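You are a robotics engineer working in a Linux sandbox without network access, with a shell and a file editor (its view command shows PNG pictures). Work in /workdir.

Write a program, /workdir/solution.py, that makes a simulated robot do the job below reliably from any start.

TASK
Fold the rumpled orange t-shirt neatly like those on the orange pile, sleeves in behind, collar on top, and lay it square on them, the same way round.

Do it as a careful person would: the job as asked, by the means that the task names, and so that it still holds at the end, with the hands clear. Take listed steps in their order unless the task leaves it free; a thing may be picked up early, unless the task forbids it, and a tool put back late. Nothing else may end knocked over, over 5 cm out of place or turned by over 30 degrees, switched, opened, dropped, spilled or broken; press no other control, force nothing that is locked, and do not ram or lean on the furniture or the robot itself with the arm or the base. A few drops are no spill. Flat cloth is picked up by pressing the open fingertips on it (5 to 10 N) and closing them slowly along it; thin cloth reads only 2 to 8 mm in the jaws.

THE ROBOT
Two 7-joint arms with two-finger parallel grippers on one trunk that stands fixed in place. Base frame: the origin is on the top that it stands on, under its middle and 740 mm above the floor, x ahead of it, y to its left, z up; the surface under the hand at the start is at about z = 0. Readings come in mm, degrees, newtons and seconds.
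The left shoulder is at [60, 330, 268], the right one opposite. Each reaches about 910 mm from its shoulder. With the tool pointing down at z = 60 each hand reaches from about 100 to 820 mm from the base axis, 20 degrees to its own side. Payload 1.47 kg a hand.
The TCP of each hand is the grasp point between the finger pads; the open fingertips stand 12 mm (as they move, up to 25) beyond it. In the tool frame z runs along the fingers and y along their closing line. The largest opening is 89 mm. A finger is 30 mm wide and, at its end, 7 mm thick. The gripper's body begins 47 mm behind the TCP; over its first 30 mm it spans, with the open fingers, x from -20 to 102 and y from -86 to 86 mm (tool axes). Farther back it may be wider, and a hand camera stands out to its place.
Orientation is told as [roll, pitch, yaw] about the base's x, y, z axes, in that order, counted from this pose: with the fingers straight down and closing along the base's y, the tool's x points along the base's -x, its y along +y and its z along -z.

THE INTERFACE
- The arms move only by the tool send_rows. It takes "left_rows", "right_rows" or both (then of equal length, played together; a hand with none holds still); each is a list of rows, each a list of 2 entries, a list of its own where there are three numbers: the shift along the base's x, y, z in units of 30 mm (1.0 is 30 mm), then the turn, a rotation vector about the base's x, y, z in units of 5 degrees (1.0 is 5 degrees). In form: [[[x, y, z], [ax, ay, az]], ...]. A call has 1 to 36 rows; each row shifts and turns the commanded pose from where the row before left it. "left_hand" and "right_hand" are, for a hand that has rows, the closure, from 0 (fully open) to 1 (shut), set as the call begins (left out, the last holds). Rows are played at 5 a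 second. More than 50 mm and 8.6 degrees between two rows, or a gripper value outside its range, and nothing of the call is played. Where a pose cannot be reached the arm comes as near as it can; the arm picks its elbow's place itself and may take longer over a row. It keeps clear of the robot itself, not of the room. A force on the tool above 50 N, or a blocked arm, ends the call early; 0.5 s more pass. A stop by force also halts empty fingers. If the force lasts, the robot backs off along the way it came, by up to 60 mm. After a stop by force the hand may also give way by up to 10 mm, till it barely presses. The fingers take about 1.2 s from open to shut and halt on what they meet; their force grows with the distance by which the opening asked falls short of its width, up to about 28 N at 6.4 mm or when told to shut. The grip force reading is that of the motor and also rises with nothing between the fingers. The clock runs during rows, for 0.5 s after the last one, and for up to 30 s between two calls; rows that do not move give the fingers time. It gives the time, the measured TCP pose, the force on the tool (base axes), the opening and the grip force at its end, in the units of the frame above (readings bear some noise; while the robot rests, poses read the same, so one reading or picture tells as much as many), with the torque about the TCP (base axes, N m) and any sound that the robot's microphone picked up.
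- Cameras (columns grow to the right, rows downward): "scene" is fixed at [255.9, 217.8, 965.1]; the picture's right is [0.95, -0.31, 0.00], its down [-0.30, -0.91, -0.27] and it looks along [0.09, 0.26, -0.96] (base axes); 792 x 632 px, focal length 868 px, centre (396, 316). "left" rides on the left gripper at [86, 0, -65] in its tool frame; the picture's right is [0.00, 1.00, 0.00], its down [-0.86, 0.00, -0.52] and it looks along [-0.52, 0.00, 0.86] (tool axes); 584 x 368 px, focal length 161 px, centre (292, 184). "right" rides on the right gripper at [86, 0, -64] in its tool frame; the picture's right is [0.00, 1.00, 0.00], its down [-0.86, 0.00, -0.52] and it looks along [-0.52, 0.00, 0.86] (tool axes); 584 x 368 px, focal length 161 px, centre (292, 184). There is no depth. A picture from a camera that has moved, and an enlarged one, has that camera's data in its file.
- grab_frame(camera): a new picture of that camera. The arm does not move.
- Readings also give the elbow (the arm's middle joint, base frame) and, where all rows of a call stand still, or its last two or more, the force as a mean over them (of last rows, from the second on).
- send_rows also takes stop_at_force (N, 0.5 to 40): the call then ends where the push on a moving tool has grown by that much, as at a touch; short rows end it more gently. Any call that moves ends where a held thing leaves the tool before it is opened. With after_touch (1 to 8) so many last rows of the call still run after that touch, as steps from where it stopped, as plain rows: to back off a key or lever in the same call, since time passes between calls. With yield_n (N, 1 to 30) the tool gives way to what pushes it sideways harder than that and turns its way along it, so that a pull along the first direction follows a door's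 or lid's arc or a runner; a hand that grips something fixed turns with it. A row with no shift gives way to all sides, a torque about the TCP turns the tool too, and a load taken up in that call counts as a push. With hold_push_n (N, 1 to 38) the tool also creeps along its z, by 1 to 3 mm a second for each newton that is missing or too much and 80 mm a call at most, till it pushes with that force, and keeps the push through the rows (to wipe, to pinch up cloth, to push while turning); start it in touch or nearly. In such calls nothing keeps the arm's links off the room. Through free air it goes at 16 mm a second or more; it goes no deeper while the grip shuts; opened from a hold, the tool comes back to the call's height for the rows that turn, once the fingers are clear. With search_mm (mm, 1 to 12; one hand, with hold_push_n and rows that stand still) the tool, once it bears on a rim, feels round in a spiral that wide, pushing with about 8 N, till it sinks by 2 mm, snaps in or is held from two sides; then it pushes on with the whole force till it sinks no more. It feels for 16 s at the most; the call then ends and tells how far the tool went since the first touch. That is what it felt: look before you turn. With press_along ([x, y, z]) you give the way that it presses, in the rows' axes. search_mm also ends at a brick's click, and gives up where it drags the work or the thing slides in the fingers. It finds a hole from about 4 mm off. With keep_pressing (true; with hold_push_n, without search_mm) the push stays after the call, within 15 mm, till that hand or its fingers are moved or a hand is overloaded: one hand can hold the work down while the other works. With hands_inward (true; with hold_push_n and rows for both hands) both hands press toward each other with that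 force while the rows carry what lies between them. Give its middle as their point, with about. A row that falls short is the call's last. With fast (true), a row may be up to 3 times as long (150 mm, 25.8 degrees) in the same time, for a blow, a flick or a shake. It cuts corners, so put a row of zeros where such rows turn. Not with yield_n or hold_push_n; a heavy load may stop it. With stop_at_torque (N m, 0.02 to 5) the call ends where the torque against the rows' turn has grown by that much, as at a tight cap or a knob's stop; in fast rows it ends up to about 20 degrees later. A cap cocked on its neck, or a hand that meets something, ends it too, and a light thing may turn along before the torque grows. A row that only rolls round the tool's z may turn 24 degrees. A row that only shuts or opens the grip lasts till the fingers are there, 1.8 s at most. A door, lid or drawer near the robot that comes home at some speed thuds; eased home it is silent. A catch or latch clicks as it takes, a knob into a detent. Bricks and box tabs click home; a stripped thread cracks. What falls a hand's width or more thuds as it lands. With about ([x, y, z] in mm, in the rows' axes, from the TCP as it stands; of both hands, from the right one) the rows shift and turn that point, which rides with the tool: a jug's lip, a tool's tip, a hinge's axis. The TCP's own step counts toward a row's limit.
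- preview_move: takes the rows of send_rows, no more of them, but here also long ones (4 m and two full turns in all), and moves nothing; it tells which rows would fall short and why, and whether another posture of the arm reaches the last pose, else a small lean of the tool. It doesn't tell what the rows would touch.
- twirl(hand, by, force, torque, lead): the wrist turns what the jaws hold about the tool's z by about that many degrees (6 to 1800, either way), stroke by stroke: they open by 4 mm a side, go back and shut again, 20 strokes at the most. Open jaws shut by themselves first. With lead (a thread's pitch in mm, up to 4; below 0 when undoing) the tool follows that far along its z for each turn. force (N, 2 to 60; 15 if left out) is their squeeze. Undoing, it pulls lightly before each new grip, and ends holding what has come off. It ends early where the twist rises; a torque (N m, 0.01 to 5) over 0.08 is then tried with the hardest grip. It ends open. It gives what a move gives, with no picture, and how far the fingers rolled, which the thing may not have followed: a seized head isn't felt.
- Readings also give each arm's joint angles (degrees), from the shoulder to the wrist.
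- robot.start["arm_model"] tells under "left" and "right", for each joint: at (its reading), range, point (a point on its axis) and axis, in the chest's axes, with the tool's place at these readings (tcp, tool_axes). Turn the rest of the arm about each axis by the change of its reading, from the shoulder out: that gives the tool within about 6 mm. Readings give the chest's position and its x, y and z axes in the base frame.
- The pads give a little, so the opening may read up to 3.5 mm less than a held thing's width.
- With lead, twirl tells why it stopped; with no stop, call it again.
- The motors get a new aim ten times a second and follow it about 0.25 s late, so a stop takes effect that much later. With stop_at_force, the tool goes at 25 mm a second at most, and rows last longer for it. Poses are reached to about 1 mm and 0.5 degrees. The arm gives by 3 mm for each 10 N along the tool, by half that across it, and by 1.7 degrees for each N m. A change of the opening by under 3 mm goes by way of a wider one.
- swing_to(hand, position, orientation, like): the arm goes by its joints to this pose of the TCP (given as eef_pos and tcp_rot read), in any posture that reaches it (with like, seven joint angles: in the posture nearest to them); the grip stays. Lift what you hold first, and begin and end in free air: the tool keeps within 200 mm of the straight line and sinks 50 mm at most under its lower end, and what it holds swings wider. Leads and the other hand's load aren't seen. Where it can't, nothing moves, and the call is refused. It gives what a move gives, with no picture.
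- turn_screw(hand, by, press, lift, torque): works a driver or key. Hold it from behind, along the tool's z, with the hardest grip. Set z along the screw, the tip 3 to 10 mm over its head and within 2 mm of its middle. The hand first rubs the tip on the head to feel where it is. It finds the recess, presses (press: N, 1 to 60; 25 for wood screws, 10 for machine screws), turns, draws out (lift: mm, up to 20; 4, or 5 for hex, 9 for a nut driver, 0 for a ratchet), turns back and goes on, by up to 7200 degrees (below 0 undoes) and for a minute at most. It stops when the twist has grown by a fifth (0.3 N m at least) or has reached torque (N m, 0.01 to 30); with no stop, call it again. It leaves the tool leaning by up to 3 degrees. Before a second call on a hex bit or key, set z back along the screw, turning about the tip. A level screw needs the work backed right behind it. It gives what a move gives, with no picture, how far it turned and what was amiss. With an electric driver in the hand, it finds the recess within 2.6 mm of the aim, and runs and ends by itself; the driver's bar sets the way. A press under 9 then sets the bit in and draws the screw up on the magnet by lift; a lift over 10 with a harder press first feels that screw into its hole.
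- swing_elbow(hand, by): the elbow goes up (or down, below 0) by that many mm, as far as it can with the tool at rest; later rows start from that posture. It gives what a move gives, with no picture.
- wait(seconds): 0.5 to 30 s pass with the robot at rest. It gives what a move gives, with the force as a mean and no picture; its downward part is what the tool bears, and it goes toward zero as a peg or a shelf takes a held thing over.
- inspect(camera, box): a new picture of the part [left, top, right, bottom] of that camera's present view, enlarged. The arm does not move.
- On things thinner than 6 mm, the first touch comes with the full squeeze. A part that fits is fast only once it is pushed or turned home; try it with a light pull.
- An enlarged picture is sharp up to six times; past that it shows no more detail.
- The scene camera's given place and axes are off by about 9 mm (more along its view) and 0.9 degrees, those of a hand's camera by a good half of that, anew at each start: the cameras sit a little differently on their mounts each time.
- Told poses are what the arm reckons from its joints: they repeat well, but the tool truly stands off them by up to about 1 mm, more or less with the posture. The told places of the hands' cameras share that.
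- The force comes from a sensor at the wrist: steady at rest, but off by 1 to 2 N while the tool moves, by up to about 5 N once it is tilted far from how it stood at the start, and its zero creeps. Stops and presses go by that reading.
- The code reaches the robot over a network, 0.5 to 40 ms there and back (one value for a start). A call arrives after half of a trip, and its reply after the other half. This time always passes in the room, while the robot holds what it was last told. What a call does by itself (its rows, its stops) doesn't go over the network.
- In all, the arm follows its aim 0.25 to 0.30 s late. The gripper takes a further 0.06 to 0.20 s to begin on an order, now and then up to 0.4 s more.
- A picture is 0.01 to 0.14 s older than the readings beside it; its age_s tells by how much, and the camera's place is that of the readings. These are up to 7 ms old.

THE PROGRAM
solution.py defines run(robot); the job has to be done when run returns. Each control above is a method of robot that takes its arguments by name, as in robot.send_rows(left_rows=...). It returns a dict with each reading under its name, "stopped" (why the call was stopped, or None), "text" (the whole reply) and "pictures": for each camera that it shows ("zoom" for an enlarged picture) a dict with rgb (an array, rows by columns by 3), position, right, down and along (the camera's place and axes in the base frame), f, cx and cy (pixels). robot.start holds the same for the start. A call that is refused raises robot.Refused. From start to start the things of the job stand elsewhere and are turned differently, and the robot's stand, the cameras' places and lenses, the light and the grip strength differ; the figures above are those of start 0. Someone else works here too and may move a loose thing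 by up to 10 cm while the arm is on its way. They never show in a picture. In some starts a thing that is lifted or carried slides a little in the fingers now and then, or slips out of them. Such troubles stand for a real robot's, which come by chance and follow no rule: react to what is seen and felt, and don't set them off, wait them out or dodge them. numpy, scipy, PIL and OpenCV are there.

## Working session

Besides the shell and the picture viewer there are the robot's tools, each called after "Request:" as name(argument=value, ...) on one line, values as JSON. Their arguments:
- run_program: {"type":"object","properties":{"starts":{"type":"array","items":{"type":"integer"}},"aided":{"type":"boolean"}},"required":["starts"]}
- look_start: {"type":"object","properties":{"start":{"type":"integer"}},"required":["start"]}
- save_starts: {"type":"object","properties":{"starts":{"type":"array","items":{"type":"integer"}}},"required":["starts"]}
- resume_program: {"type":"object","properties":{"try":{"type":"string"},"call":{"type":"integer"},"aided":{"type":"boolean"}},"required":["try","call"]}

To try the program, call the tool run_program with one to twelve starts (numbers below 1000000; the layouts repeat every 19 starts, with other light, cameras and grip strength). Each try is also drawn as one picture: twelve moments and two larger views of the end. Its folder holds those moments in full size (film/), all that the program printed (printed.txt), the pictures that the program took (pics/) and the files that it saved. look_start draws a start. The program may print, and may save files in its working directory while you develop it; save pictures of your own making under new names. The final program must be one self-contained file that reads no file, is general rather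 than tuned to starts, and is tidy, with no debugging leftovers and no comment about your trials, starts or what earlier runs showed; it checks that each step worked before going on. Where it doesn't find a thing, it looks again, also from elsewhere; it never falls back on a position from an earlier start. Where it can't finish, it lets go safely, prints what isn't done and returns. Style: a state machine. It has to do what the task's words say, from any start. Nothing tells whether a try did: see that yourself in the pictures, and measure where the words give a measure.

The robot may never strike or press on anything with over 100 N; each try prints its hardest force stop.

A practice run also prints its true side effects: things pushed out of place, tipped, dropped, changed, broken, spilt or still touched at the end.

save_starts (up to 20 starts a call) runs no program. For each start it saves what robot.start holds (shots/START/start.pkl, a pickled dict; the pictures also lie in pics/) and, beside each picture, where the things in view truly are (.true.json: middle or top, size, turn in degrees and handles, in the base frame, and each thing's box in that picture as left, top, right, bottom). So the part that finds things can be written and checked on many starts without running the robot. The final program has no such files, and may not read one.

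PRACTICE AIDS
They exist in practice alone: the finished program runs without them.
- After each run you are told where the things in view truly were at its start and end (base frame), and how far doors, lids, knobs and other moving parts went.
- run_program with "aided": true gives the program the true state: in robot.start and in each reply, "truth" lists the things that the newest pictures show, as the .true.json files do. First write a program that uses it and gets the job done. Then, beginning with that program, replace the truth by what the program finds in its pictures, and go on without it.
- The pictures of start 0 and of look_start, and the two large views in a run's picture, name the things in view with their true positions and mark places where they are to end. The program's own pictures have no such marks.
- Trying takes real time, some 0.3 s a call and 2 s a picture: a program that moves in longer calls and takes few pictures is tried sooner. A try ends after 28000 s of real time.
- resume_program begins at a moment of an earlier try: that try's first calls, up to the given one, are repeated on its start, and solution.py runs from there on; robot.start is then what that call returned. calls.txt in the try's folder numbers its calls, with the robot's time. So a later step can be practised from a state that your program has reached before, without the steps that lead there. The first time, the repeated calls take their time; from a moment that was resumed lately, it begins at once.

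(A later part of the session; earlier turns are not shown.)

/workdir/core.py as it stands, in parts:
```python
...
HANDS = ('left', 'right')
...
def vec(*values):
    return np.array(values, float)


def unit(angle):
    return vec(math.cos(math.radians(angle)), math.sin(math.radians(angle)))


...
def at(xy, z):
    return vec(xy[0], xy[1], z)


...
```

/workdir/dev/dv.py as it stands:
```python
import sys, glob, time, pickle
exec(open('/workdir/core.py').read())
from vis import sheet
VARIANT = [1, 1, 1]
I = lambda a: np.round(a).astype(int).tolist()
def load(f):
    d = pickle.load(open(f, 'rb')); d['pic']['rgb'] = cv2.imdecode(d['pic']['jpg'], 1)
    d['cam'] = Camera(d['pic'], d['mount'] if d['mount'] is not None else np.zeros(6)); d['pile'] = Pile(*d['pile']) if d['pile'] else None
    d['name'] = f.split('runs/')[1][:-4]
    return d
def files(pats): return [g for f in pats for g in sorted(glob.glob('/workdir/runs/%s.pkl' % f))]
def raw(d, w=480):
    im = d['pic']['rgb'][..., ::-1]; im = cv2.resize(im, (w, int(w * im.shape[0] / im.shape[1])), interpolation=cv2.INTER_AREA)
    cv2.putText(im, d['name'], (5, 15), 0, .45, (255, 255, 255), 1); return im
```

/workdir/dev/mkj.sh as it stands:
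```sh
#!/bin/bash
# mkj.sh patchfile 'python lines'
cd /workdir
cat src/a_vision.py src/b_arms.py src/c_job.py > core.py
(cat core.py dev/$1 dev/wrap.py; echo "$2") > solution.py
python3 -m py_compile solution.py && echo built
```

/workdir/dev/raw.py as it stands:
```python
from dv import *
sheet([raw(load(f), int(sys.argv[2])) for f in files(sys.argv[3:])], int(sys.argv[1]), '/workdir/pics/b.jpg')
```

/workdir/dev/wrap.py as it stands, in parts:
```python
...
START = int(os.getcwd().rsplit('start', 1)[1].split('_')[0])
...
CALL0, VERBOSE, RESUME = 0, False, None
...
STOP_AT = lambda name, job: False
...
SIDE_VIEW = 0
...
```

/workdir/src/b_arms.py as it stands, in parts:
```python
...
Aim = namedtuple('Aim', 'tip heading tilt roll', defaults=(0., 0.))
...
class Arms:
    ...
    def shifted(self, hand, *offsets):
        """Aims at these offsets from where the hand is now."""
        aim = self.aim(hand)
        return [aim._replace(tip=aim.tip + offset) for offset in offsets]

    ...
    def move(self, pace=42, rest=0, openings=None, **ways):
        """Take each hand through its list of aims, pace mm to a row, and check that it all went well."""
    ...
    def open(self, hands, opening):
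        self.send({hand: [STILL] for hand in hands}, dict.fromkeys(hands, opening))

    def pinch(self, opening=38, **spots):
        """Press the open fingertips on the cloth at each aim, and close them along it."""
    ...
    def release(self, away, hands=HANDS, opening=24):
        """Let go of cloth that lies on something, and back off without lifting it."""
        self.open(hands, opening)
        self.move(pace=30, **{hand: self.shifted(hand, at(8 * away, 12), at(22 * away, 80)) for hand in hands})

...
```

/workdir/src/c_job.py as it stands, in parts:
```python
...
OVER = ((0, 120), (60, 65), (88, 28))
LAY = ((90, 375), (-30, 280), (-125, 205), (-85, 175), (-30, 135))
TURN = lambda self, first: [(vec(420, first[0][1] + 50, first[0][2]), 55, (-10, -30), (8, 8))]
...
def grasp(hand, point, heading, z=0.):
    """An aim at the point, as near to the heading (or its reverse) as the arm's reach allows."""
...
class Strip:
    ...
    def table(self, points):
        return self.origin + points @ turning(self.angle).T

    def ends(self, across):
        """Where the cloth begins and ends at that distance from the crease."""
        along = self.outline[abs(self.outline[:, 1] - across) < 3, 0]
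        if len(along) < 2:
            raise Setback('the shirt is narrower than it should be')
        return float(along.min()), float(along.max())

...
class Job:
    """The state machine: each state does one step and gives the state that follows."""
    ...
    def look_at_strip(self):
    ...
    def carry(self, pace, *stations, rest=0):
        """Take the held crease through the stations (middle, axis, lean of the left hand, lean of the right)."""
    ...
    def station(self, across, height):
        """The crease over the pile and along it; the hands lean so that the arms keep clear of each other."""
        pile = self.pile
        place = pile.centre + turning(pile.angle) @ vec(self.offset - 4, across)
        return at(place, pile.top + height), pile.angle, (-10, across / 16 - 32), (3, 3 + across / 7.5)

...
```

View /workdir/pics/b.jpg

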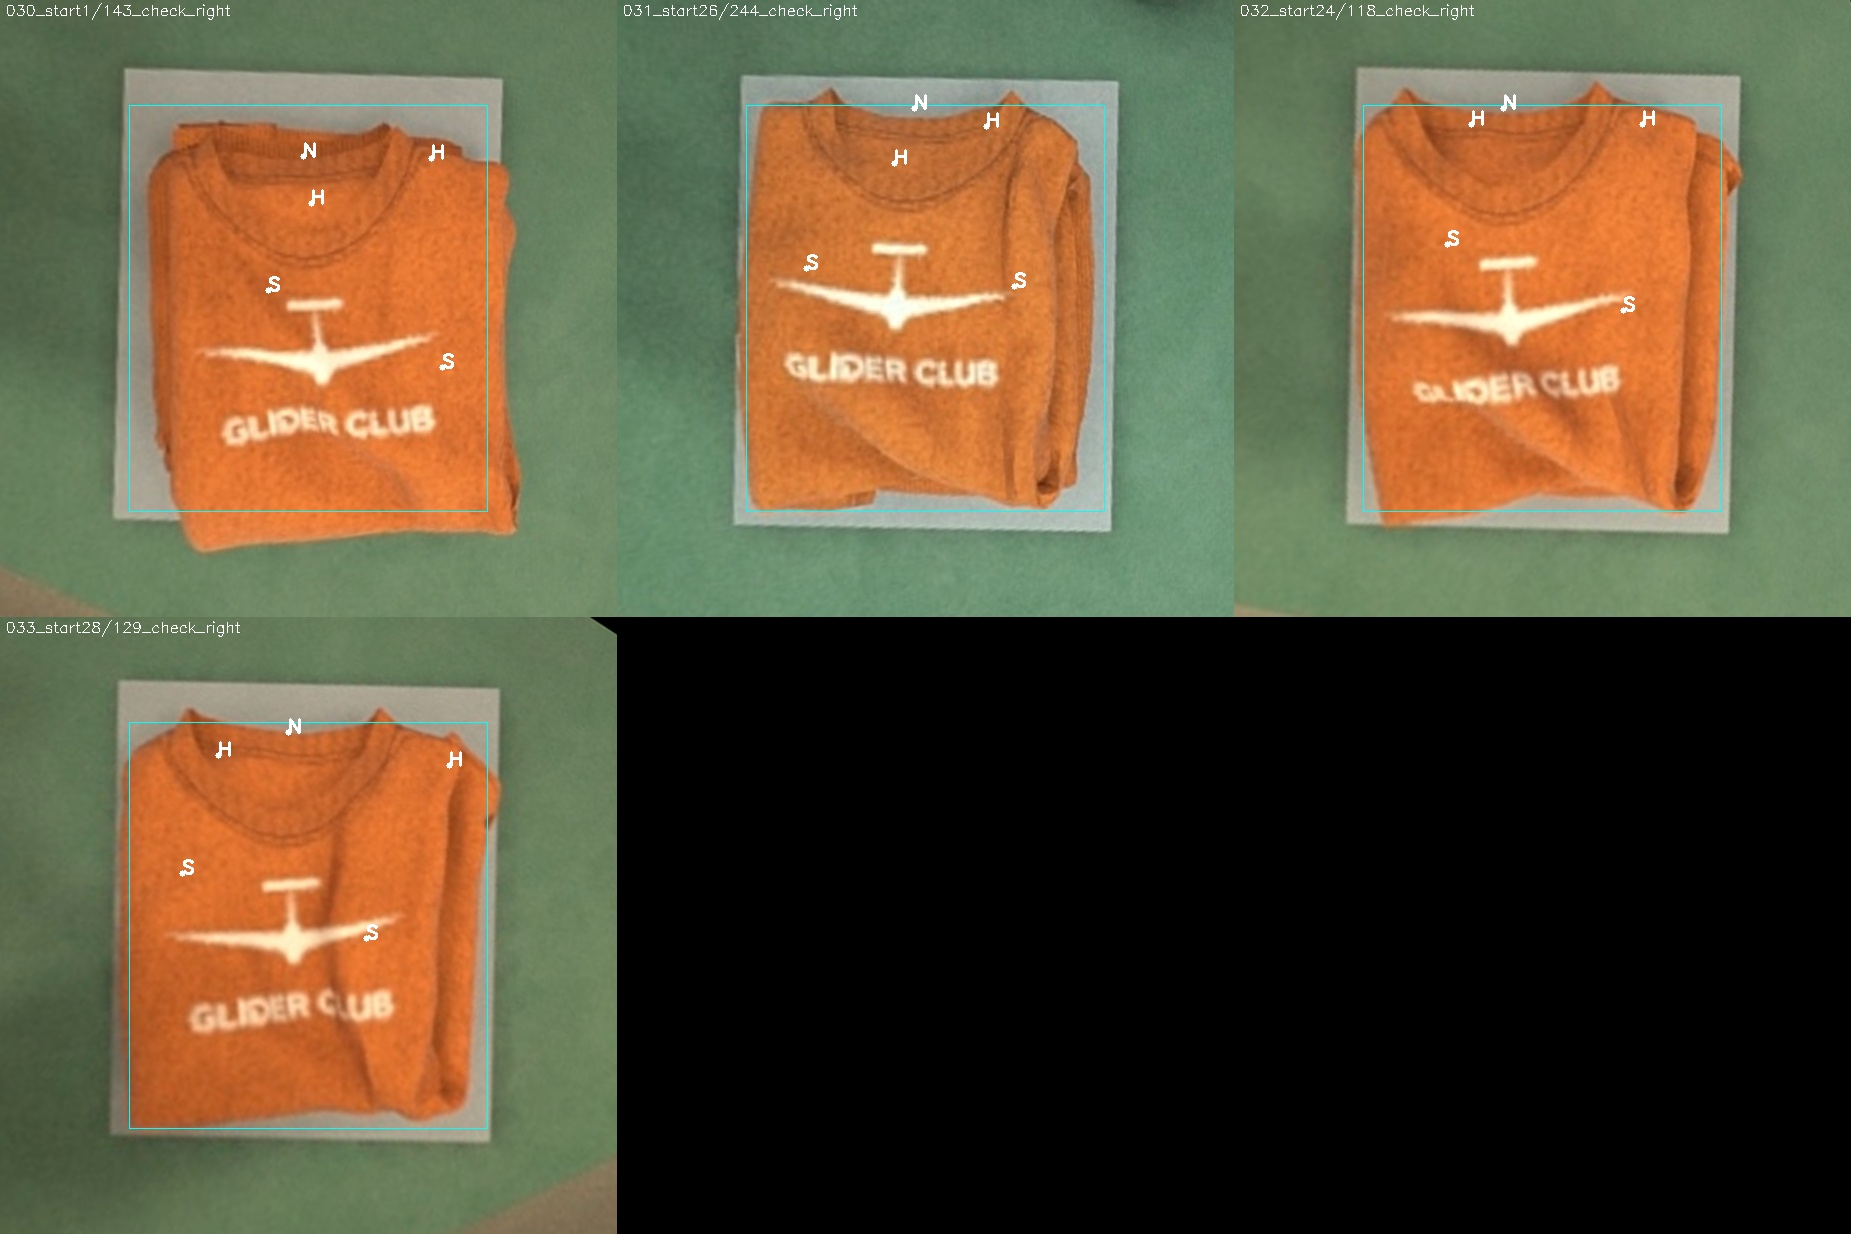

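```bash
cd /workdir/dev; cat ../runs/032_start24/log.txt | cut -c1-230; ls ../runs/032_start24 ../runs/030_start1; cat j1.py; python3 raw.py 3 620 '032*/*lay_on_pile*' '032*/*side*' '033*/*side*'
```

```text
== fold_in_half (after call 79)
#80 2r 182.5s | L [439, 499, 590] F[0.2, 0.0, -0.3] w88.8 ex41 | R [386, 41, 344] F[-0.3, 0.1, -0.2] w88.4 ex101 
     truth [[311, 723, 11], [521, 715, 14], [438, 346, 13], [220, 349, 4]] neck [481, 246, 2] 0.76
#81 picture 081_fold_in_half_right
#82 picture 082_fold_in_half_left
   strip angle 89.9 wav 1.2 collar 100.0 miss 2.8 ends [20, 492] widths [305, 356, 283, 276, 275, 278]
#83 6r 186.6s | L [569, 709, 32] F[-0.4, 0.2, -0.1] w46.4 ex276 
     truth [[311, 723, 11], [521, 715, 14], [438, 346, 13], [220, 349, 4]] neck [481, 246, 2] 0.76
#84 12r 188.2s | L [570, 710, 27] F[-1.8, 0.0, 6.0] w46.8 ex278 hold_push_n
     truth [[311, 723, 11], [522, 715, 14], [438, 346, 13], [220, 349, 4]] neck [481, 246, 2] 0.76
#85 19r 189.7s | L [571, 710, 29] F[-0.5, 0.3, 6.0] w3.2 ex276 hold_push_n
     truth [[314, 731, 16], [533, 721, 25], [448, 363, 12], [230, 351, 5]] neck [493, 264, 2] 0.76
#86 43r 194.9s | L [577, 287, 40] F[-0.5, 0.8, 0.3] w3.2 ex232 
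     truth [[494, 522, 2], [542, 294, 41], [451, 352, 14], [231, 354, 5]] neck [489, 253, 2] 0.43
#87 48r 196.1s | L [577, 286, 40] F[-0.6, -0.1, -0.1] w24.0 ex232 
     truth [[495, 523, 2], [542, 281, 39], [450, 352, 13], [231, 354, 5]] neck [489, 253, 2] 0.43
#88 53r 197.4s | L [577, 264, 120] F[-0.3, 0.4, -0.3] w24.0 ex195 
     truth [[495, 523, 2], [535, 264, 23], [450, 352, 13], [231, 354, 5]] neck [489, 253, 2] 0.43
== lift_by_crease (after call 88)
#89 55r 200.7s | L [440, 500, 590] F[0.2, -0.1, -0.4] w88.4 ex35 | R [386, 40, 344] F[-0.1, 0.1, -0.1] w88.4 ex101 
     truth [[495, 523, 2], [535, 264, 23], [450, 352, 13], [231, 354, 5]] neck [489, 253, 2] 0.43
#90 picture 090_lift_by_crease_right
#91 picture 091_lift_by_crease_left
   strip angle 89.3 wav 0.8 collar 103.9 miss 2.8 ends [22, 245] widths [309, 358, 285, 184, 0, 0]
#92 65r 205.3s | L [585, 460, 38] F[-0.3, 0.2, 0.0] w44.4 ex247 | R [582, 273, 41] F[0.0, 0.5, 0.0] w44.4 ex298 
     truth [[495, 524, 2], [536, 265, 24], [450, 352, 13], [231, 354, 5]] neck [489, 253, 2] 0.43
#93 74r 206.8s | L [586, 460, 32] F[-2.1, -0.1, 5.4] w44.8 ex251 | R [585, 280, 34] F[-0.2, -0.7, 2.9] w44.4 ex296 hold_push_n
     truth [[495, 526, 2], [540, 269, 21], [451, 353, 13], [231, 354, 5]] neck [492, 255, 2] 0.43
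#94 89r 209.0s | L [587, 460, 33] F[-0.6, 0.5, 5.2] w4.4 ex249 | R [585, 284, 35] F[-1.2, -0.4, 6.4] w5.2 ex296 hold_push_n
     truth [[513, 525, 2], [559, 274, 21], [465, 356, 14], [245, 362, 5]] neck [503, 257, 2] 0.41
#95 117r 213.4s | L [504, 416, 446] F[-0.2, -0.3, -1.1] w4.4 ex73 | R [477, 234, 446] F[-0.1, 0.3, -0.4] w4.4 ex198 
     truth [[395, 317, 212], [458, 226, 383], [494, 304, 282], [487, 344, 57]] neck [475, 218, 311] 0.1
#96 picture 096_lift_by_crease_scene
#97 picture 097_lift_by_crease_right
== lay_on_pile (after call 97)
#98 139r 216.9s | L [439, 160, 470] F[-2.0, -0.3, -2.3] w4.0 ex59 | R [271, 117, 470] F[1.1, 0.2, -0.3] w4.0 ex83 
     truth [[286, 214, 224], [235, 129, 412], [321, 123, 310], [351, 147, 85]] neck [240, 101, 344] 0.1
#99 picture 099_lay_on_pile_scene
#100 picture 100_lay_on_pile_right
#101 150r 218.7s | L [439, 161, 444] F[-2.2, -0.4, -2.1] w4.0 ex52 | R [270, 117, 446] F[1.1, 0.2, 0.0] w4.0 ex76 
     truth [[281, 213, 200], [234, 129, 387], [320, 123, 285], [349, 142, 59]] neck [239, 99, 319] 0.1
#102 164r 220.9s | L [459, 45, 347] F[-1.7, -0.4, -2.4] w4.0 ex74 | R [290, 4, 352] F[0.6, 0.2, -0.5] w4.0 ex28 
     truth [[286, 85, 100], [256, 9, 291], [340, 8, 190], [348, 134, 52]] neck [255, -7, 227] 0.14
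#103 188r 222.9s | L [475, -47, 271] F[-2.3, -0.5, -2.6] w4.0 ex124 | R [304, -83, 275] F[1.1, 0.0, -0.2] w4.0 ex6 
     truth [[265, 14, 58], [274, -74, 217], [352, -58, 117], [348, 132, 52]] neck [265, -81, 153] 0.24
#104 picture 104_lay_on_pile_right
#105 203r 224.3s | L [469, -8, 242] F[-2.2, -0.7, -2.5] w4.0 ex116 | R [298, -48, 246] F[0.9, 0.0, -0.4] w4.0 ex20 
     truth [[266, 12, 57], [267, -42, 185], [351, -45, 85], [348, 132, 52]] neck [264, -69, 124] 0.2
#106 211r 225.7s | L [459, 45, 202] F[-1.8, -0.5, -2.4] w4.0 ex110 | R [289, 5, 206] F[0.8, 0.1, -0.2] w4.0 ex43 
     truth [[267, 11, 57], [257, 8, 144], [352, -35, 70], [348, 132, 52]] neck [258, -50, 92] 0.19
#107 picture 107_lay_on_pile_right
#108 219r 226.9s | L [450, 95, 189] F[-1.9, -0.7, -2.0] w4.0 ex98 | R [281, 52, 191] F[0.8, -0.3, -0.2] w4.0 ex61 
     truth [[266, 12, 57], [249, 53, 129], [348, -22, 76], [348, 132, 52]] neck [254, -17, 86] 0.2
#109 230r 228.6s | L [440, 152, 134] F[-1.4, -0.6, -1.7] w4.0 ex107 | R [272, 109, 136] F[0.5, 0.1, -0.2] w4.0 ex107 
     truth [[260, 18, 58], [239, 105, 77], [339, 10, 79], [348, 132, 52]] neck [248, 21, 63] 0.23
#110 picture 110_lay_on_pile_right
#111 242r 229.8s | L [435, 181, 98] F[-1.7, -0.7, -1.4] w4.0 ex125 | R [268, 135, 98] F[0.8, -0.3, 0.2] w4.0 ex136 
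     truth [[259, 21, 55], [237, 121, 52], [331, 21, 76], [350, 131, 51]] neck [246, 38, 52] 0.25
#112 picture 112_lay_on_pile_right
#113 picture 113_lay_on_pile_left
#114 251r 231.1s | L [435, 180, 98] F[-1.2, -0.1, -1.5] w24.0 ex125 | R [268, 135, 98] F[-0.1, 0.0, 0.2] w24.0 ex136 
     truth [[258, 20, 55], [238, 121, 52], [331, 20, 76], [350, 131, 51]] neck [246, 35, 52] 0.26
#115 259r 233.6s | L [430, 220, 178] F[-1.0, -0.2, -1.5] w24.0 ex66 | R [262, 175, 178] F[-0.1, 0.3, -0.1] w24.0 ex120 
     truth [[258, 20, 56], [238, 121, 52], [331, 20, 76], [350, 131, 51]] neck [245, 37, 52] 0.28
== check (after call 115)
#116 260r 235.4s | L [400, 330, 353] F[-0.4, -0.1, -0.6] w24.0 ex-25 
     truth [[258, 20, 56], [238, 121, 52], [331, 20, 76], [350, 131, 51]] neck [245, 37, 52] 0.28
#117 262r 239.2s | L [439, 500, 590] F[0.3, -0.3, -0.2] w88.4 ex36 | R [386, 40, 344] F[-0.1, -0.1, 0.1] w88.8 ex102 
     truth [[258, 20, 56], [238, 121, 52], [331, 20, 76], [350, 131, 51]] neck [245, 37, 52] 0.28
#118 picture 118_check_right
   score 0.96 shift [-12. -17.] turn 4.5 body [102. 107.] reach [109. 119.] ends [135. 129.]
#119 265r 241.6s | L [423, 421, 254] F[-0.1, -0.2, -0.5] w88.4 ex-66 
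     truth [[258, 20, 56], [238, 121, 52], [331, 20, 76], [350, 131, 51]] neck [245, 37, 52] 0.28
#120 265r 242.7s swing left [-66, 358, 536] [-58, 325, 541] 
#121 266r 244.1s | L [421, 430, 104] F[-0.1, -1.0, -1.8] w88.4 ex36 
     truth [[258, 20, 56], [238, 121, 52], [331, 20, 76], [350, 131, 51]] neck [245, 37, 52] 0.28
#122 picture 122_side_left
#123 268r 245.7s | L [425, 420, 276] F[0.1, -0.1, 0.1] w88.4 ex-51 
     truth [[258, 20, 56], [238, 121, 52], [331, 20, 76], [350, 131, 51]] neck [245, 37, 52] 0.28
#124 269r 247.9s | L [439, 500, 590] F[0.0, -0.2, -0.2] w88.4 ex42 | R [387, 40, 344] F[0.2, 0.3, 0.0] w88.8 ex103 
     truth [[258, 20, 56], [238, 121, 52], [331, 20, 76], [350, 131, 51]] neck [245, 37, 52] 0.28
   PASSED
The shirt lies folded on the pile.
../runs/030_start1:
109_fold_in_half_right.pkl
110_fold_in_half_left.pkl
118_lay_on_pile_right.pkl
119_lay_on_pile_left.pkl
124_lay_on_pile_right.pkl
126_lay_on_pile_right.pkl
130_lay_on_pile_right.pkl
132_lay_on_pile_right.pkl
134_lay_on_pile_right.pkl
136_lay_on_pile_right.pkl
138_lay_on_pile_right.pkl
143_check_right.pkl
145_side_left.pkl
149_take_from_pile_right.pkl
150_take_from_pile_left.pkl
151_take_from_pile_left.pkl
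152_take_from_pile_right.pkl
calls.txt
film
film.png
job.pk
log.txt
pics
printed.txt
solution.py

../runs/032_start24:
081_fold_in_half_right.pkl
082_fold_in_half_left.pkl
090_lift_by_crease_right.pkl
091_lift_by_crease_left.pkl
096_lift_by_crease_scene.pkl
097_lift_by_crease_right.pkl
099_lay_on_pile_scene.pkl
100_lay_on_pile_right.pkl
104_lay_on_pile_right.pkl
107_lay_on_pile_right.pkl
110_lay_on_pile_right.pkl
112_lay_on_pile_right.pkl
113_lay_on_pile_left.pkl
118_check_right.pkl
122_side_left.pkl
calls.txt
film
film.png
job.pk
log.txt
pics
printed.txt
solution.py

def bottom_at(self, across):
    return float(self.outline[abs(self.outline[:, 1] - across) < 3, 0].max(initial=0))
Strip.bottom_at = bottom_at
def snap(job, *cams):
    if hasattr(job.arms.robot, 'grab_frame'):
        for c in cams: job.arms.robot.grab_frame(camera=c)
def fold_in_half(self):
    arms = self.arms
    shirt, strip = self.look_at_strip()
    self.axes_of = (strip.origin, strip.angle)
    start = strip.table(vec(strip.bottom_at(16) - 14, 16))
    end = strip.table(vec(strip.top_at(16) + 38, 20)); self.shoulder = strip.top_at(14)
    heading = strip.angle - 90
    arms.pinch(46, left=Aim(at(start, 0), heading))
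    arms.move(pace=26, left=[Aim(at(start + share * (end - start), z), heading)
                             for share, z in ((.03, 40), (.3, 150), (.6, 150), (.9, 65), (1, 22))])
    arms.release(-unit(strip.angle), ['left'])
    return self.lay_on_pile
Job.fold_in_half = fold_in_half
PATH = [[(90, 375), (-30, 280)], [(-135, 205)], [(-90, 175), (-30, 135)], [(0, 120), (60, 65)], [(88, 28)]]
def pair(self, middle, axis, apart, rolls=(0, 0)):
    half = at(apart / 2 * unit(axis), 0)
    return Aim(middle + half, axis, 0, rolls[0]), Aim(middle - half, axis, 0, rolls[1])
def both(self, pace, pairs, **kw):
    self.arms.move(pace=pace, left=[p[0] for p in pairs], right=[p[1] for p in pairs], **kw)
def lay_on_pile(self):
    arms = self.arms
    shirt = self.look()
    strip = Strip.__new__(Strip); strip.origin, strip.angle = self.axes_of; strip.outline = strip.local(shirt.outline)
    s0, s1 = self.shoulder + 20, min(strip.bottom_at(14) - 20, 245)
    print('   pinch s', s0, s1, strip.bottom_at(14))
    top, bottom = strip.table(vec(s0, 14)), strip.table(vec(s1, 14))
    arms.pinch(44, right=grasp('right', top, strip.angle, 6), left=grasp('left', bottom, strip.angle, 6))
    apart, middle, pile = s1 - s0, (top + bottom) / 2, self.pile
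    back = unit(strip.angle + 90)
    both(self, 32, [pair(self, at(middle + 20 * back, 100), 80, apart), pair(self, at(middle + 110 * back, 420), 75, apart)], rest=2)
    snap(self, 'right')
    def station(q, h, rolls=(0, 0)):
        return pair(self, at(pile.centre + turning(pile.angle) @ vec(-118 + s0 + apart / 2, q), pile.top + h), pile.angle, apart, rolls)
    both(self, 32, [pair(self, vec(420, 240, pile.top + 420), 40, apart), station(110, 410)], rest=2)
    snap(self, 'right')
    for leg in PATH:
        both(self, 20, [station(*p) for p in leg])
        snap(self, 'right')
    self.placings += 1
    arms.release(unit(pile.angle + 90))
    return self.check
Job.lay_on_pile = lay_on_pile
```

View /workdir/pics/b.jpg

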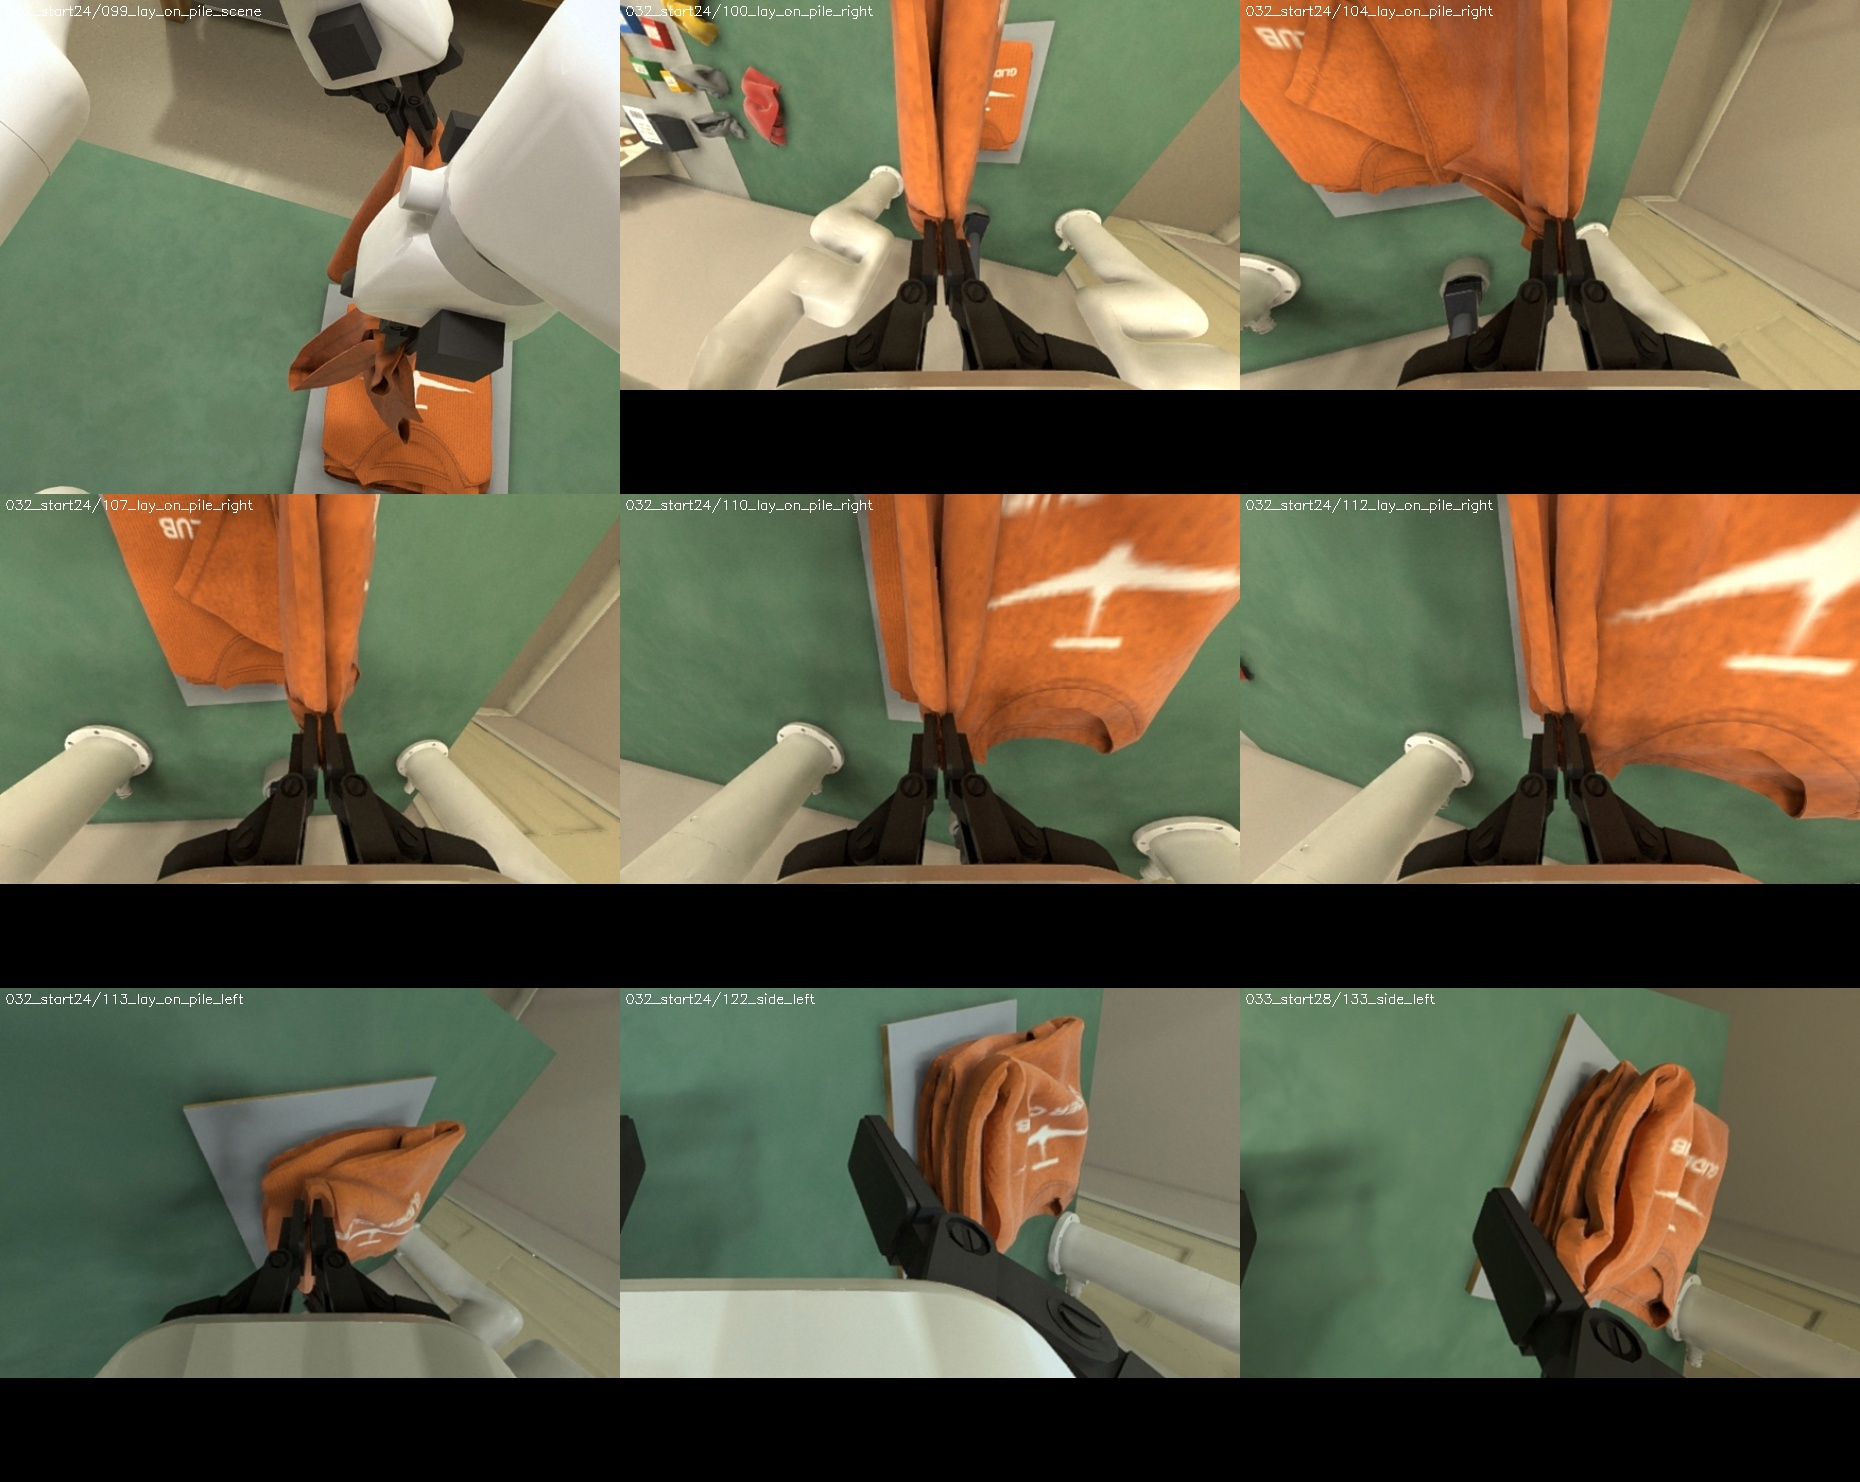

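```bash
cd /workdir/dev; cat > x.py <<'EOF'

P = dict(t=5, s=38, apart=0, under=0, over=0, lift_t=14, opening=44, skew=0, second=0, press=0, rel=24, out=34, drop=3, lroll=0, rroll=0, stroke=0)
def fold_in_half(self):
    arms, strip = self.arms, self.look_at_strip()
    shoulder, hem = strip.ends(16)
    self.collar = strip.collar
    start, end = strip.table(vec((hem - 14, 16), (shoulder + P['s'], P['t'])))
    heading = strip.angle - 90
    arms.pinch(46, left=Aim(at(start, 0), heading))
    arms.move(pace=26, left=[Aim(at(start + share * (end - start), z), heading)
                             for share, z in ((.03, 40), (.3, 150), (.6, 150), (.9, 65), (1, 22))])
    arms.release(-unit(strip.angle), ['left'])
    return self.lift_by_crease
Job.fold_in_half = fold_in_half
def lift_by_crease(self):
    arms, strip = self.arms, self.look_at_strip()
    shoulder, fold = strip.ends(14)
    first, last = max(shoulder, 22) + 20, fold - 20
    self.apart, self.offset = last - first + P['apart'], (first + last - fold) / 2
    top, bottom = strip.table(vec((first, P['lift_t']), (last, P['lift_t'])))
    arms.pinch(P['opening'], right=grasp('right', top, strip.angle, 6), left=Aim(at(bottom, 6), strip.angle))
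    middle, back = (top + bottom) / 2, unit(strip.angle + 90)
    self.carry(32, (at(middle + 20 * back, 100), 85, (0, 0), (10, 0)),
               (at(middle + 90 * back - (0, 40), self.pile.top + 380), 80, (-5, -10), (10, 0)))
    return self.lay_on_pile
Job.lift_by_crease = lift_by_crease
def lay_on_pile(self):
    width = np.clip(2 * self.collar + 16, 202, 222)
    under, over = 289 - 1.5 * width + P['under'], width / 2 - 121 + P['over']
    first = self.station(90 + under, 400)
    self.carry(32, *TURN(self, first), first, rest=2)
    self.placings += 1
    last = [self.station(across + over, height) for across, height in OVER]
    m, a, l, r = last[-1]
    last[-1] = (m, a + P['skew'], (l[0], l[1] + P['lroll']), (r[0], r[1] + P['rroll']))
    self.carry(20, *(self.station(across + under, height) for across, height in LAY), *last)
    self.arms.open(HANDS, P['rel'])
    away = unit(self.pile.angle + 90)
    self.arms.move(pace=20, **{hand: self.arms.shifted(hand, at(P['out'] * away, P['drop']), at((P['out'] + 6) * away, 80)) for hand in HANDS})
    return self.check
Job.lay_on_pile = lay_on_pile
EOF
cat > ex.sh <<'EOF'
#!/bin/bash
/workdir/dev/mkj.sh x.py "RESUME = ('031_start%d' % START,'fold_in_half',{}); CALL0 = {24: 79, 28: 90}[START]; SIDE_VIEW = 1; VERBOSE = True; STOP_AT = lambda name, job: name in ('take_from_pile','recover'); $1"
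EOF
chmod +x ex.sh; ./ex.sh "P.update(t=14, apart=8, over=18, under=4); OVER = ((0, 135), (50, 85), (88, 30))"
```

```text
built
```

Request:
resume_program(try="031_start24", call=79, aided=true)

```text
start 24: the program ran to its end; ended at 242 s after 34 calls; force stops 0; side effects: none; picture: runs/034_start24/film.png
truly, at the start (base frame, mm): orange t-shirt middle [392.0, 481.0, 35.0], its own corners (two of the hem, then the upper outer ends) [[397.0, 562.0, 2.0], [415.0, 486.0, 1.0], [294.0, 464.0, 1.0], [465.0, 542.0, 3.0]], the middle of its top edge [339.0, 390.0, 2.0], 17% lying open; folded orange t-shirt middle [358.0, 83.0, 40.0], turned 101.0 degrees; folded orange t-shirt middle [347.0, 71.0, 19.0], turned 98.0 degrees; shirt board middle [353.0, 80.0, 5.0], turned 99.0 degrees
truly, at the end (base frame, mm): orange t-shirt middle [414.0, 67.0, 65.0], its own corners (two of the hem, then the upper outer ends) [[319.0, -14.0, 58.0], [258.0, 109.0, 61.0], [414.0, 6.0, 66.0], [343.0, 114.0, 51.0]], the middle of its top edge [432.0, -34.0, 16.0], 30% lying open; folded orange t-shirt middle [358.0, 83.0, 40.0], turned 101.0 degrees; folded orange t-shirt middle [347.0, 71.0, 19.0], turned 98.0 degrees; shirt board middle [353.0, 80.0, 5.0], turned 99.0 degrees
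```

```bash
cd /workdir/dev; cat ../runs/034_start24/log.txt | cut -c1-200 | sed -n 14,50p; python3 raw.py 3 620 '034*/*lift_by_crease_left*' '034*/*check*' '034*/*side*'
```

```text
     truth [[493, 498, 12], [526, 301, 38], [450, 349, 12], [231, 356, 5]] neck [488, 251, 2] 0.42
#87 66r 196.3s | L [567, 287, 39] F[-0.5, 0.0, -0.2] w24.0 ex225 
     truth [[492, 499, 11], [520, 280, 41], [450, 350, 12], [231, 356, 5]] neck [489, 251, 2] 0.42
#88 74r 197.7s | L [567, 265, 120] F[-0.6, 0.3, -0.4] w24.0 ex187 
     truth [[492, 499, 11], [517, 251, 14], [450, 350, 12], [231, 356, 5]] neck [489, 251, 2] 0.42
== lift_by_crease (after call 88)
#89 77r 200.9s | L [440, 499, 590] F[0.0, -0.2, 0.0] w88.8 ex35 | R [386, 40, 344] F[0.0, -0.1, -0.2] w88.4 ex101 
     truth [[492, 499, 11], [517, 251, 14], [450, 350, 12], [231, 356, 5]] neck [489, 251, 2] 0.42
#90 picture 090_lift_by_crease_right
#91 picture 091_lift_by_crease_left
   strip angle 89.1 wav 0.9 collar 105.9 miss 2.8 ends [21, 242] widths [306, 359, 282, 189, 0, 0]
#92 86r 204.9s | L [586, 456, 37] F[-0.4, 0.1, -0.2] w43.6 ex247 | R [581, 270, 41] F[0.0, 0.4, 0.6] w44.4 ex300 
     truth [[492, 500, 10], [518, 251, 15], [450, 349, 12], [231, 356, 5]] neck [488, 251, 2] 0.42
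#93 95r 206.5s | L [587, 456, 32] F[-1.3, 0.0, 5.6] w44.0 ex250 | R [584, 275, 37] F[-0.3, -0.8, 3.6] w44.8 ex300 hold_push_n
     truth [[493, 501, 10], [522, 253, 16], [450, 349, 12], [231, 356, 5]] neck [490, 252, 2] 0.42
#94 107r 208.5s | L [587, 456, 33] F[-0.7, 0.3, 5.9] w4.0 ex250 | R [586, 277, 37] F[-0.3, -1.2, 5.8] w2.0 ex299 hold_push_n
     truth [[510, 500, 11], [530, 255, 14], [463, 351, 12], [245, 360, 5]] neck [502, 253, 2] 0.41
#95 133r 212.2s | L [505, 415, 446] F[-0.2, -0.5, -0.9] w4.0 ex73 | R [475, 230, 447] F[0.2, 0.6, -0.3] w2.0 ex197 
     truth [[457, 259, 156], [468, 219, 354], [489, 316, 272], [476, 360, 53]] neck [480, 222, 300] 0.08
== lay_on_pile (after call 95)
#96 150r 215.6s | L [442, 159, 470] F[-2.1, -0.3, -2.2] w4.0 ex63 | R [269, 114, 470] F[1.2, 0.3, -0.3] w2.0 ex81 
     truth [[273, 146, 184], [243, 119, 386], [334, 135, 298], [373, 155, 77]] neck [247, 112, 326] 0.08
#97 199r 223.5s | L [435, 200, 100] F[-1.9, -0.9, -1.5] w4.0 ex119 | R [262, 154, 101] F[0.9, 0.3, -0.1] w1.6 ex140 
     truth [[318, -13, 58], [259, 108, 63], [414, 8, 67], [343, 114, 51]] neck [432, -35, 20] 0.29
#98 207r 224.7s | L [436, 199, 100] F[-0.8, -0.2, -1.5] w24.0 ex119 | R [262, 154, 101] F[-0.2, 0.0, -0.4] w23.6 ex140 
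     truth [[319, -14, 58], [258, 108, 62], [414, 6, 66], [343, 114, 51]] neck [432, -34, 16] 0.3
#99 215r 226.4s | L [429, 240, 180] F[-0.8, -0.2, -1.6] w24.0 ex62 | R [255, 193, 181] F[-0.2, 0.1, -0.2] w23.6 ex124 
     truth [[319, -14, 58], [258, 109, 61], [414, 6, 66], [343, 114, 51]] neck [432, -34, 16] 0.3
== check (after call 99)
#100 216r 228.1s | L [399, 330, 353] F[-0.5, 0.2, -0.3] w24.0 ex-23 
     truth [[319, -14, 58], [258, 109, 61], [414, 6, 66], [343, 114, 51]] neck [432, -34, 16] 0.3
#101 219r 231.9s | L [440, 499, 590] F[0.2, -0.4, 0.0] w88.8 ex36 | R [387, 40, 344] F[0.2, 0.1, 0.0] w88.8 ex101 
     truth [[319, -14, 58], [258, 109, 61], [414, 6, 66], [343, 114, 51]] neck [432, -34, 16] 0.3
#102 picture 102_check_right
check: the print does not show smooth on top
#103 221r 234.2s | L [424, 421, 254] F[0.7, -0.3, -0.3] w88.8 ex-65 
     truth [[319, -14, 58], [258, 109, 61], [414, 6, 66], [343, 114, 51]] neck [432, -34, 16] 0.3
```

View /workdir/pics/b.jpg

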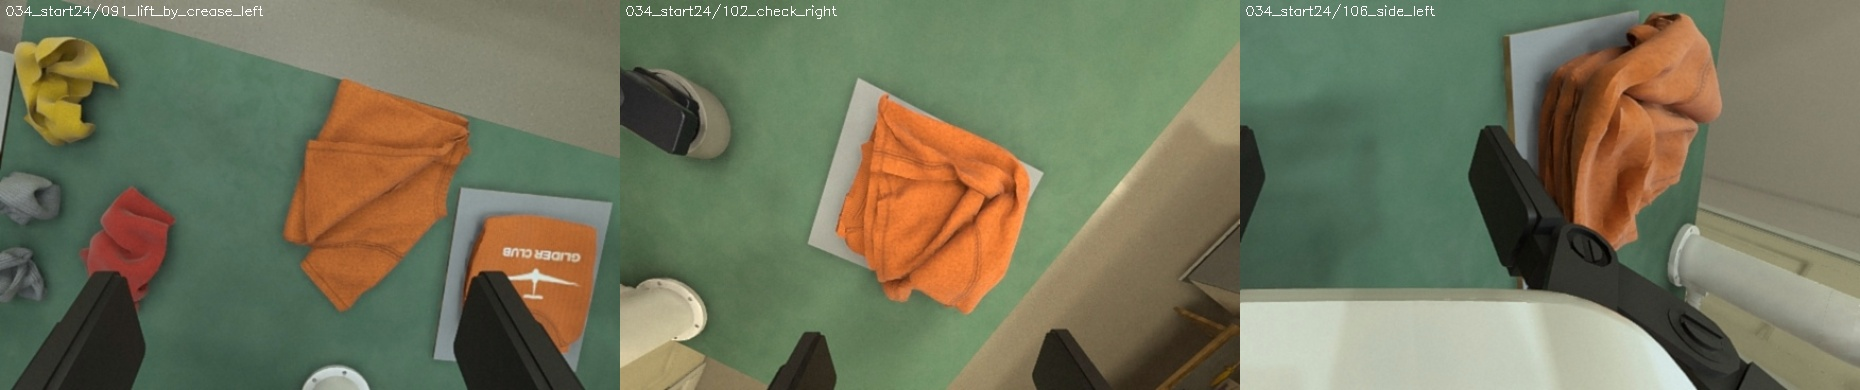

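```bash
cd /workdir/dev; ls ../runs/*/*check_right* | wc -l; ls ../runs/*/*check_right* | cut -d/ -f3 | tr '\n' ' '; python3 fin.py 6 1.15 '02[0-8]*/*check_right' | cut -c1-30,100-220; sed -n '/def fold_near_side/,/def check/p' ../runs/028_start1/solution.py
```

```text
22
026_start1 026_start5 026_start6 027_start10 027_start10 027_start15 027_start15 027_start4 027_start5 027_start6 027_start9 028_start1 028_start1 028_start13 028_start4 028_start6 029_start1 030_start1 031_start26 032_start24 033_start28 034_start24 026_start1/131_check_right pil9] S[79, -110, 75] N[-107, -11, 63] box [[90, -151], [86, 112], [-141, 121], [-169, -109]] top 88
026_start5/132_check_right pil S[-22, -54, 60] N[-98, -1, 61] box [[89, -95], [100, 97], [-142, 107], [-148, -76]] top 91
026_start6/113_check_right pil S[-4, -96, 60] N[-103, -27, 57] box [[89, 83], [-151, 72], [-150, -131], [90, -127]] top 82
027_start10/139_check_right pi] S[20, -61, 65] N[-99, -14, 58] box [[114, -120], [121, 113], [-80, 117], [-109, -102]] top 93
027_start10/258_check_right pi S[17, -72, 68] N[-101, -6, 52] box [[120, -128], [115, 143], [-64, 160], [-97, -115]] top 89
027_start15/166_check_right pi S[-9, -25, 60] N[-109, -9, 63] box [[120, 106], [-106, 104], [-106, -97], [113, -111]] top 99
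027_start15/256_check_right pi] S[26, -92, 57] N[-58, 6, 86] box [[124, 111], [-105, 93], [-90, -140], [116, -141]] top 105
027_start4/209_check_right pil S[43, -105, 59] N[-118, -4, 52] box [[108, -133], [131, 108], [-108, 92], [-97, -117]] top 92
027_start5/200_check_right pil S[42, -72, 67] N[-107, -9, 53] box [[117, -118], [124, 108], [-105, 98], [-103, -102]] top 96
027_start6/160_check_right pil30, -40, 55] N[-109, -4, 60] box [[120, 96], [-102, 88], [-103, -130], [106, -124]] top 88
027_start9/200_check_right pil7] S[107, -94, 73] N[-65, 5, 80] box [[90, 143], [-130, 125], [-101, -88], [112, -155]] top 93
028_start1/139_check_right pilS[-39, -47, 68] N[-123, -6, 50] box [[113, -110], [115, 104], [-114, 100], [-116, -109]] top 84
028_start1/256_check_right pilS[-17, -45, 68] N[-105, 2, 60] box [[115, -93], [118, 108], [-81, 119], [-93, -108]] top 102
028_start13/224_check_right pi] S[4, -28, 66] N[-110, -19, 56] box [[109, -93], [114, 105], [-88, 116], [-102, -88]] top 99
028_start4/179_check_right pil[-6, -115, 37] N[-108, 4, 64] box [[97, -88], [103, 125], [-112, 123], [-98, -109]] top 97
028_start6/189_check_right pil S[-9, -103, 61] N[-110, -11, 57] box [[111, 105], [-98, 107], [-97, -120], [125, -108]] top 85
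    def fold_near_side(self):
        """Carry the near sleeve and hem corner over onto the back."""
        arms = self.arms
        shirt, strip = self.look_at_strip()
        if abs(strip.collar - FOLDED_WIDTH / 2) > 17:
            raise Setback('the collar would not be in the middle')
        along, forward = unit(strip.angle), unit(strip.angle - 90)
        cuff = shirt.corner(strip.table(vec(SLEEVE_TIP[1], strip.collar + SLEEVE_TIP[0])), unit(strip.angle + 105))
        corner = shirt.corner(strip.table(vec(strip.length, strip.collar + HALF_WIDTH)), unit(strip.angle + 45))
        if dist(strip.local(cuff), (SLEEVE_TIP[1] + 10, strip.collar + SLEEVE_TIP[0] - 10)) > 42:
            return self.hang_again(strip, 'the near sleeve is not spread')
        hem = self.roomy(shirt.within(corner + 5 * forward - 21 * along, 6), strip.angle - 176, 68)
        if hem is None or abs(strip.local(corner)[1] - FOLDED_WIDTH / 2 - HALF_WIDTH) > 27:
            raise Setback('the hem does not lie spread and free')
        sleeve = shirt.within(cuff + 13 * forward + 3 * along, 7)
        step = strip.table(SLEEVE_LANDING) - sleeve
        way = np.linalg.norm(step)
        right = [(.04, 35), (.47, .56 * way), (.67, .45 * way), (.86, .29 * way), (1, 28)]
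        way = 1.4 * (strip.local(hem)[1] - FOLDED_WIDTH) + 30
        left = [(4, 25, 0), (way - 25, way - 10, 10), (way - 12, way - 25, 30), (way - 10, 48, 44), (way - 3, 26, 44)]
        arms.pinch(36, right=grasp('right', sleeve, strip.angle - 5), left=grasp('left', hem, strip.angle))
        arms.move(pace=22, right=[Aim(at(sleeve + share * step, z), strip.angle - 12) for share, z in right],
                  left=[Aim(at(hem + s * forward, z), strip.angle, 0, roll) for s, z, roll in left])
        arms.open(HANDS, 21)
        arms.move(pace=30, left=arms.shifted('left', at(22 * forward, 10), at(42 * forward, 80)),
                  right=arms.shifted('right', at(24 * forward, 0), at(24 * forward - 15 * along, 70)))
        return self.lay_on_pile

    def abreast(self, apart, *stations):
        """Aims for both hands, side by side at the stations (middle, heading); the left wrist turns only so far."""
        ways = {'left': [], 'right': []}
        for middle, heading in stations:
            half = at(apart / 2 * unit(heading), 0)
            ways['left'].append(Aim(middle + half, min(heading, azimuth('left', middle + half) + 160)))
            ways['right'].append(Aim(middle - half, heading, 14))
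        return ways

    def lay_on_pile(self):
        """Lift the strip by its shoulders, lay its lower half on the pile and the upper half back over it."""
        arms = self.arms
        shirt, strip = self.look_at_strip()
        widths = [near - far for far, near in (strip.sides(first, first + 70) for first in range(50, 420, 70))]
        if max(abs(width - FOLDED_WIDTH) for width in widths) > 22 or abs(strip.collar - widths[0] / 2) > 18:
            return self.hang_again(strip, 'the strip is too wide, too narrow or lopsided')
        far, near = strip.sides(35, 75)
        if max(strip.top_at(far + 14), strip.top_at(near - 14)) > 30:
            return self.hang_again(strip, 'a shoulder is not folded square')
        heading = strip.angle - 90
        bite, inset, opening = (20, 16, 54) if VARIANT[0] else (14, 13, 46)
        spots = {hand: strip.table(vec(strip.top_at(across) + bite, across))
                 for hand, across in (('left', far + inset), ('right', near - inset))}
        arms.move(left=[Aim(at(spots['left'], 300), heading)], right=[Aim(at(spots['right'] - (20, 60), 200), heading, 14)])
        arms.pinch(opening, left=Aim(at(spots['left'], 4), heading), right=Aim(at(spots['right'], 4), heading, 14))
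        apart = dist(*spots.values())
        middle = (spots['left'] + spots['right']) / 2
        arms.move(pace=32, **self.abreast(apart, (at(middle + 15 * unit(strip.angle), 100), heading),
                                          (vec(475, 245, 330), 25), (vec(430, 170, self.pile.top + 470), 55)))
        for _ in range(2):
            arms.move(pace=30, rest=2, **self.abreast(apart, self.station(-125, 470)))
            before = self.pile
            if not self.follow_pile('left') or self.pile is before:
                break
        self.placings += 1
        arms.move(pace=22, **self.abreast(apart, self.station(-125, 440), self.station(80, 245),
                                          self.station(245, 200)))
        arms.move(pace=22, **self.abreast(apart, self.station(120, 212), self.station(20, 115),
                                          self.station(-91 + bite, 28)))
        arms.open(HANDS, 22)
        back = -unit(self.pile.angle)
        arms.move(pace=20, **{hand: arms.shifted(hand, at(40 * back, 2), at(45 * back, 90)) for hand in HANDS})
        return self.check

    def station(self, along, height):
        pile = self.pile
        return at(pile.centre + along * unit(pile.angle), pile.top + height), pile.angle + 90

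    def check(self):
```

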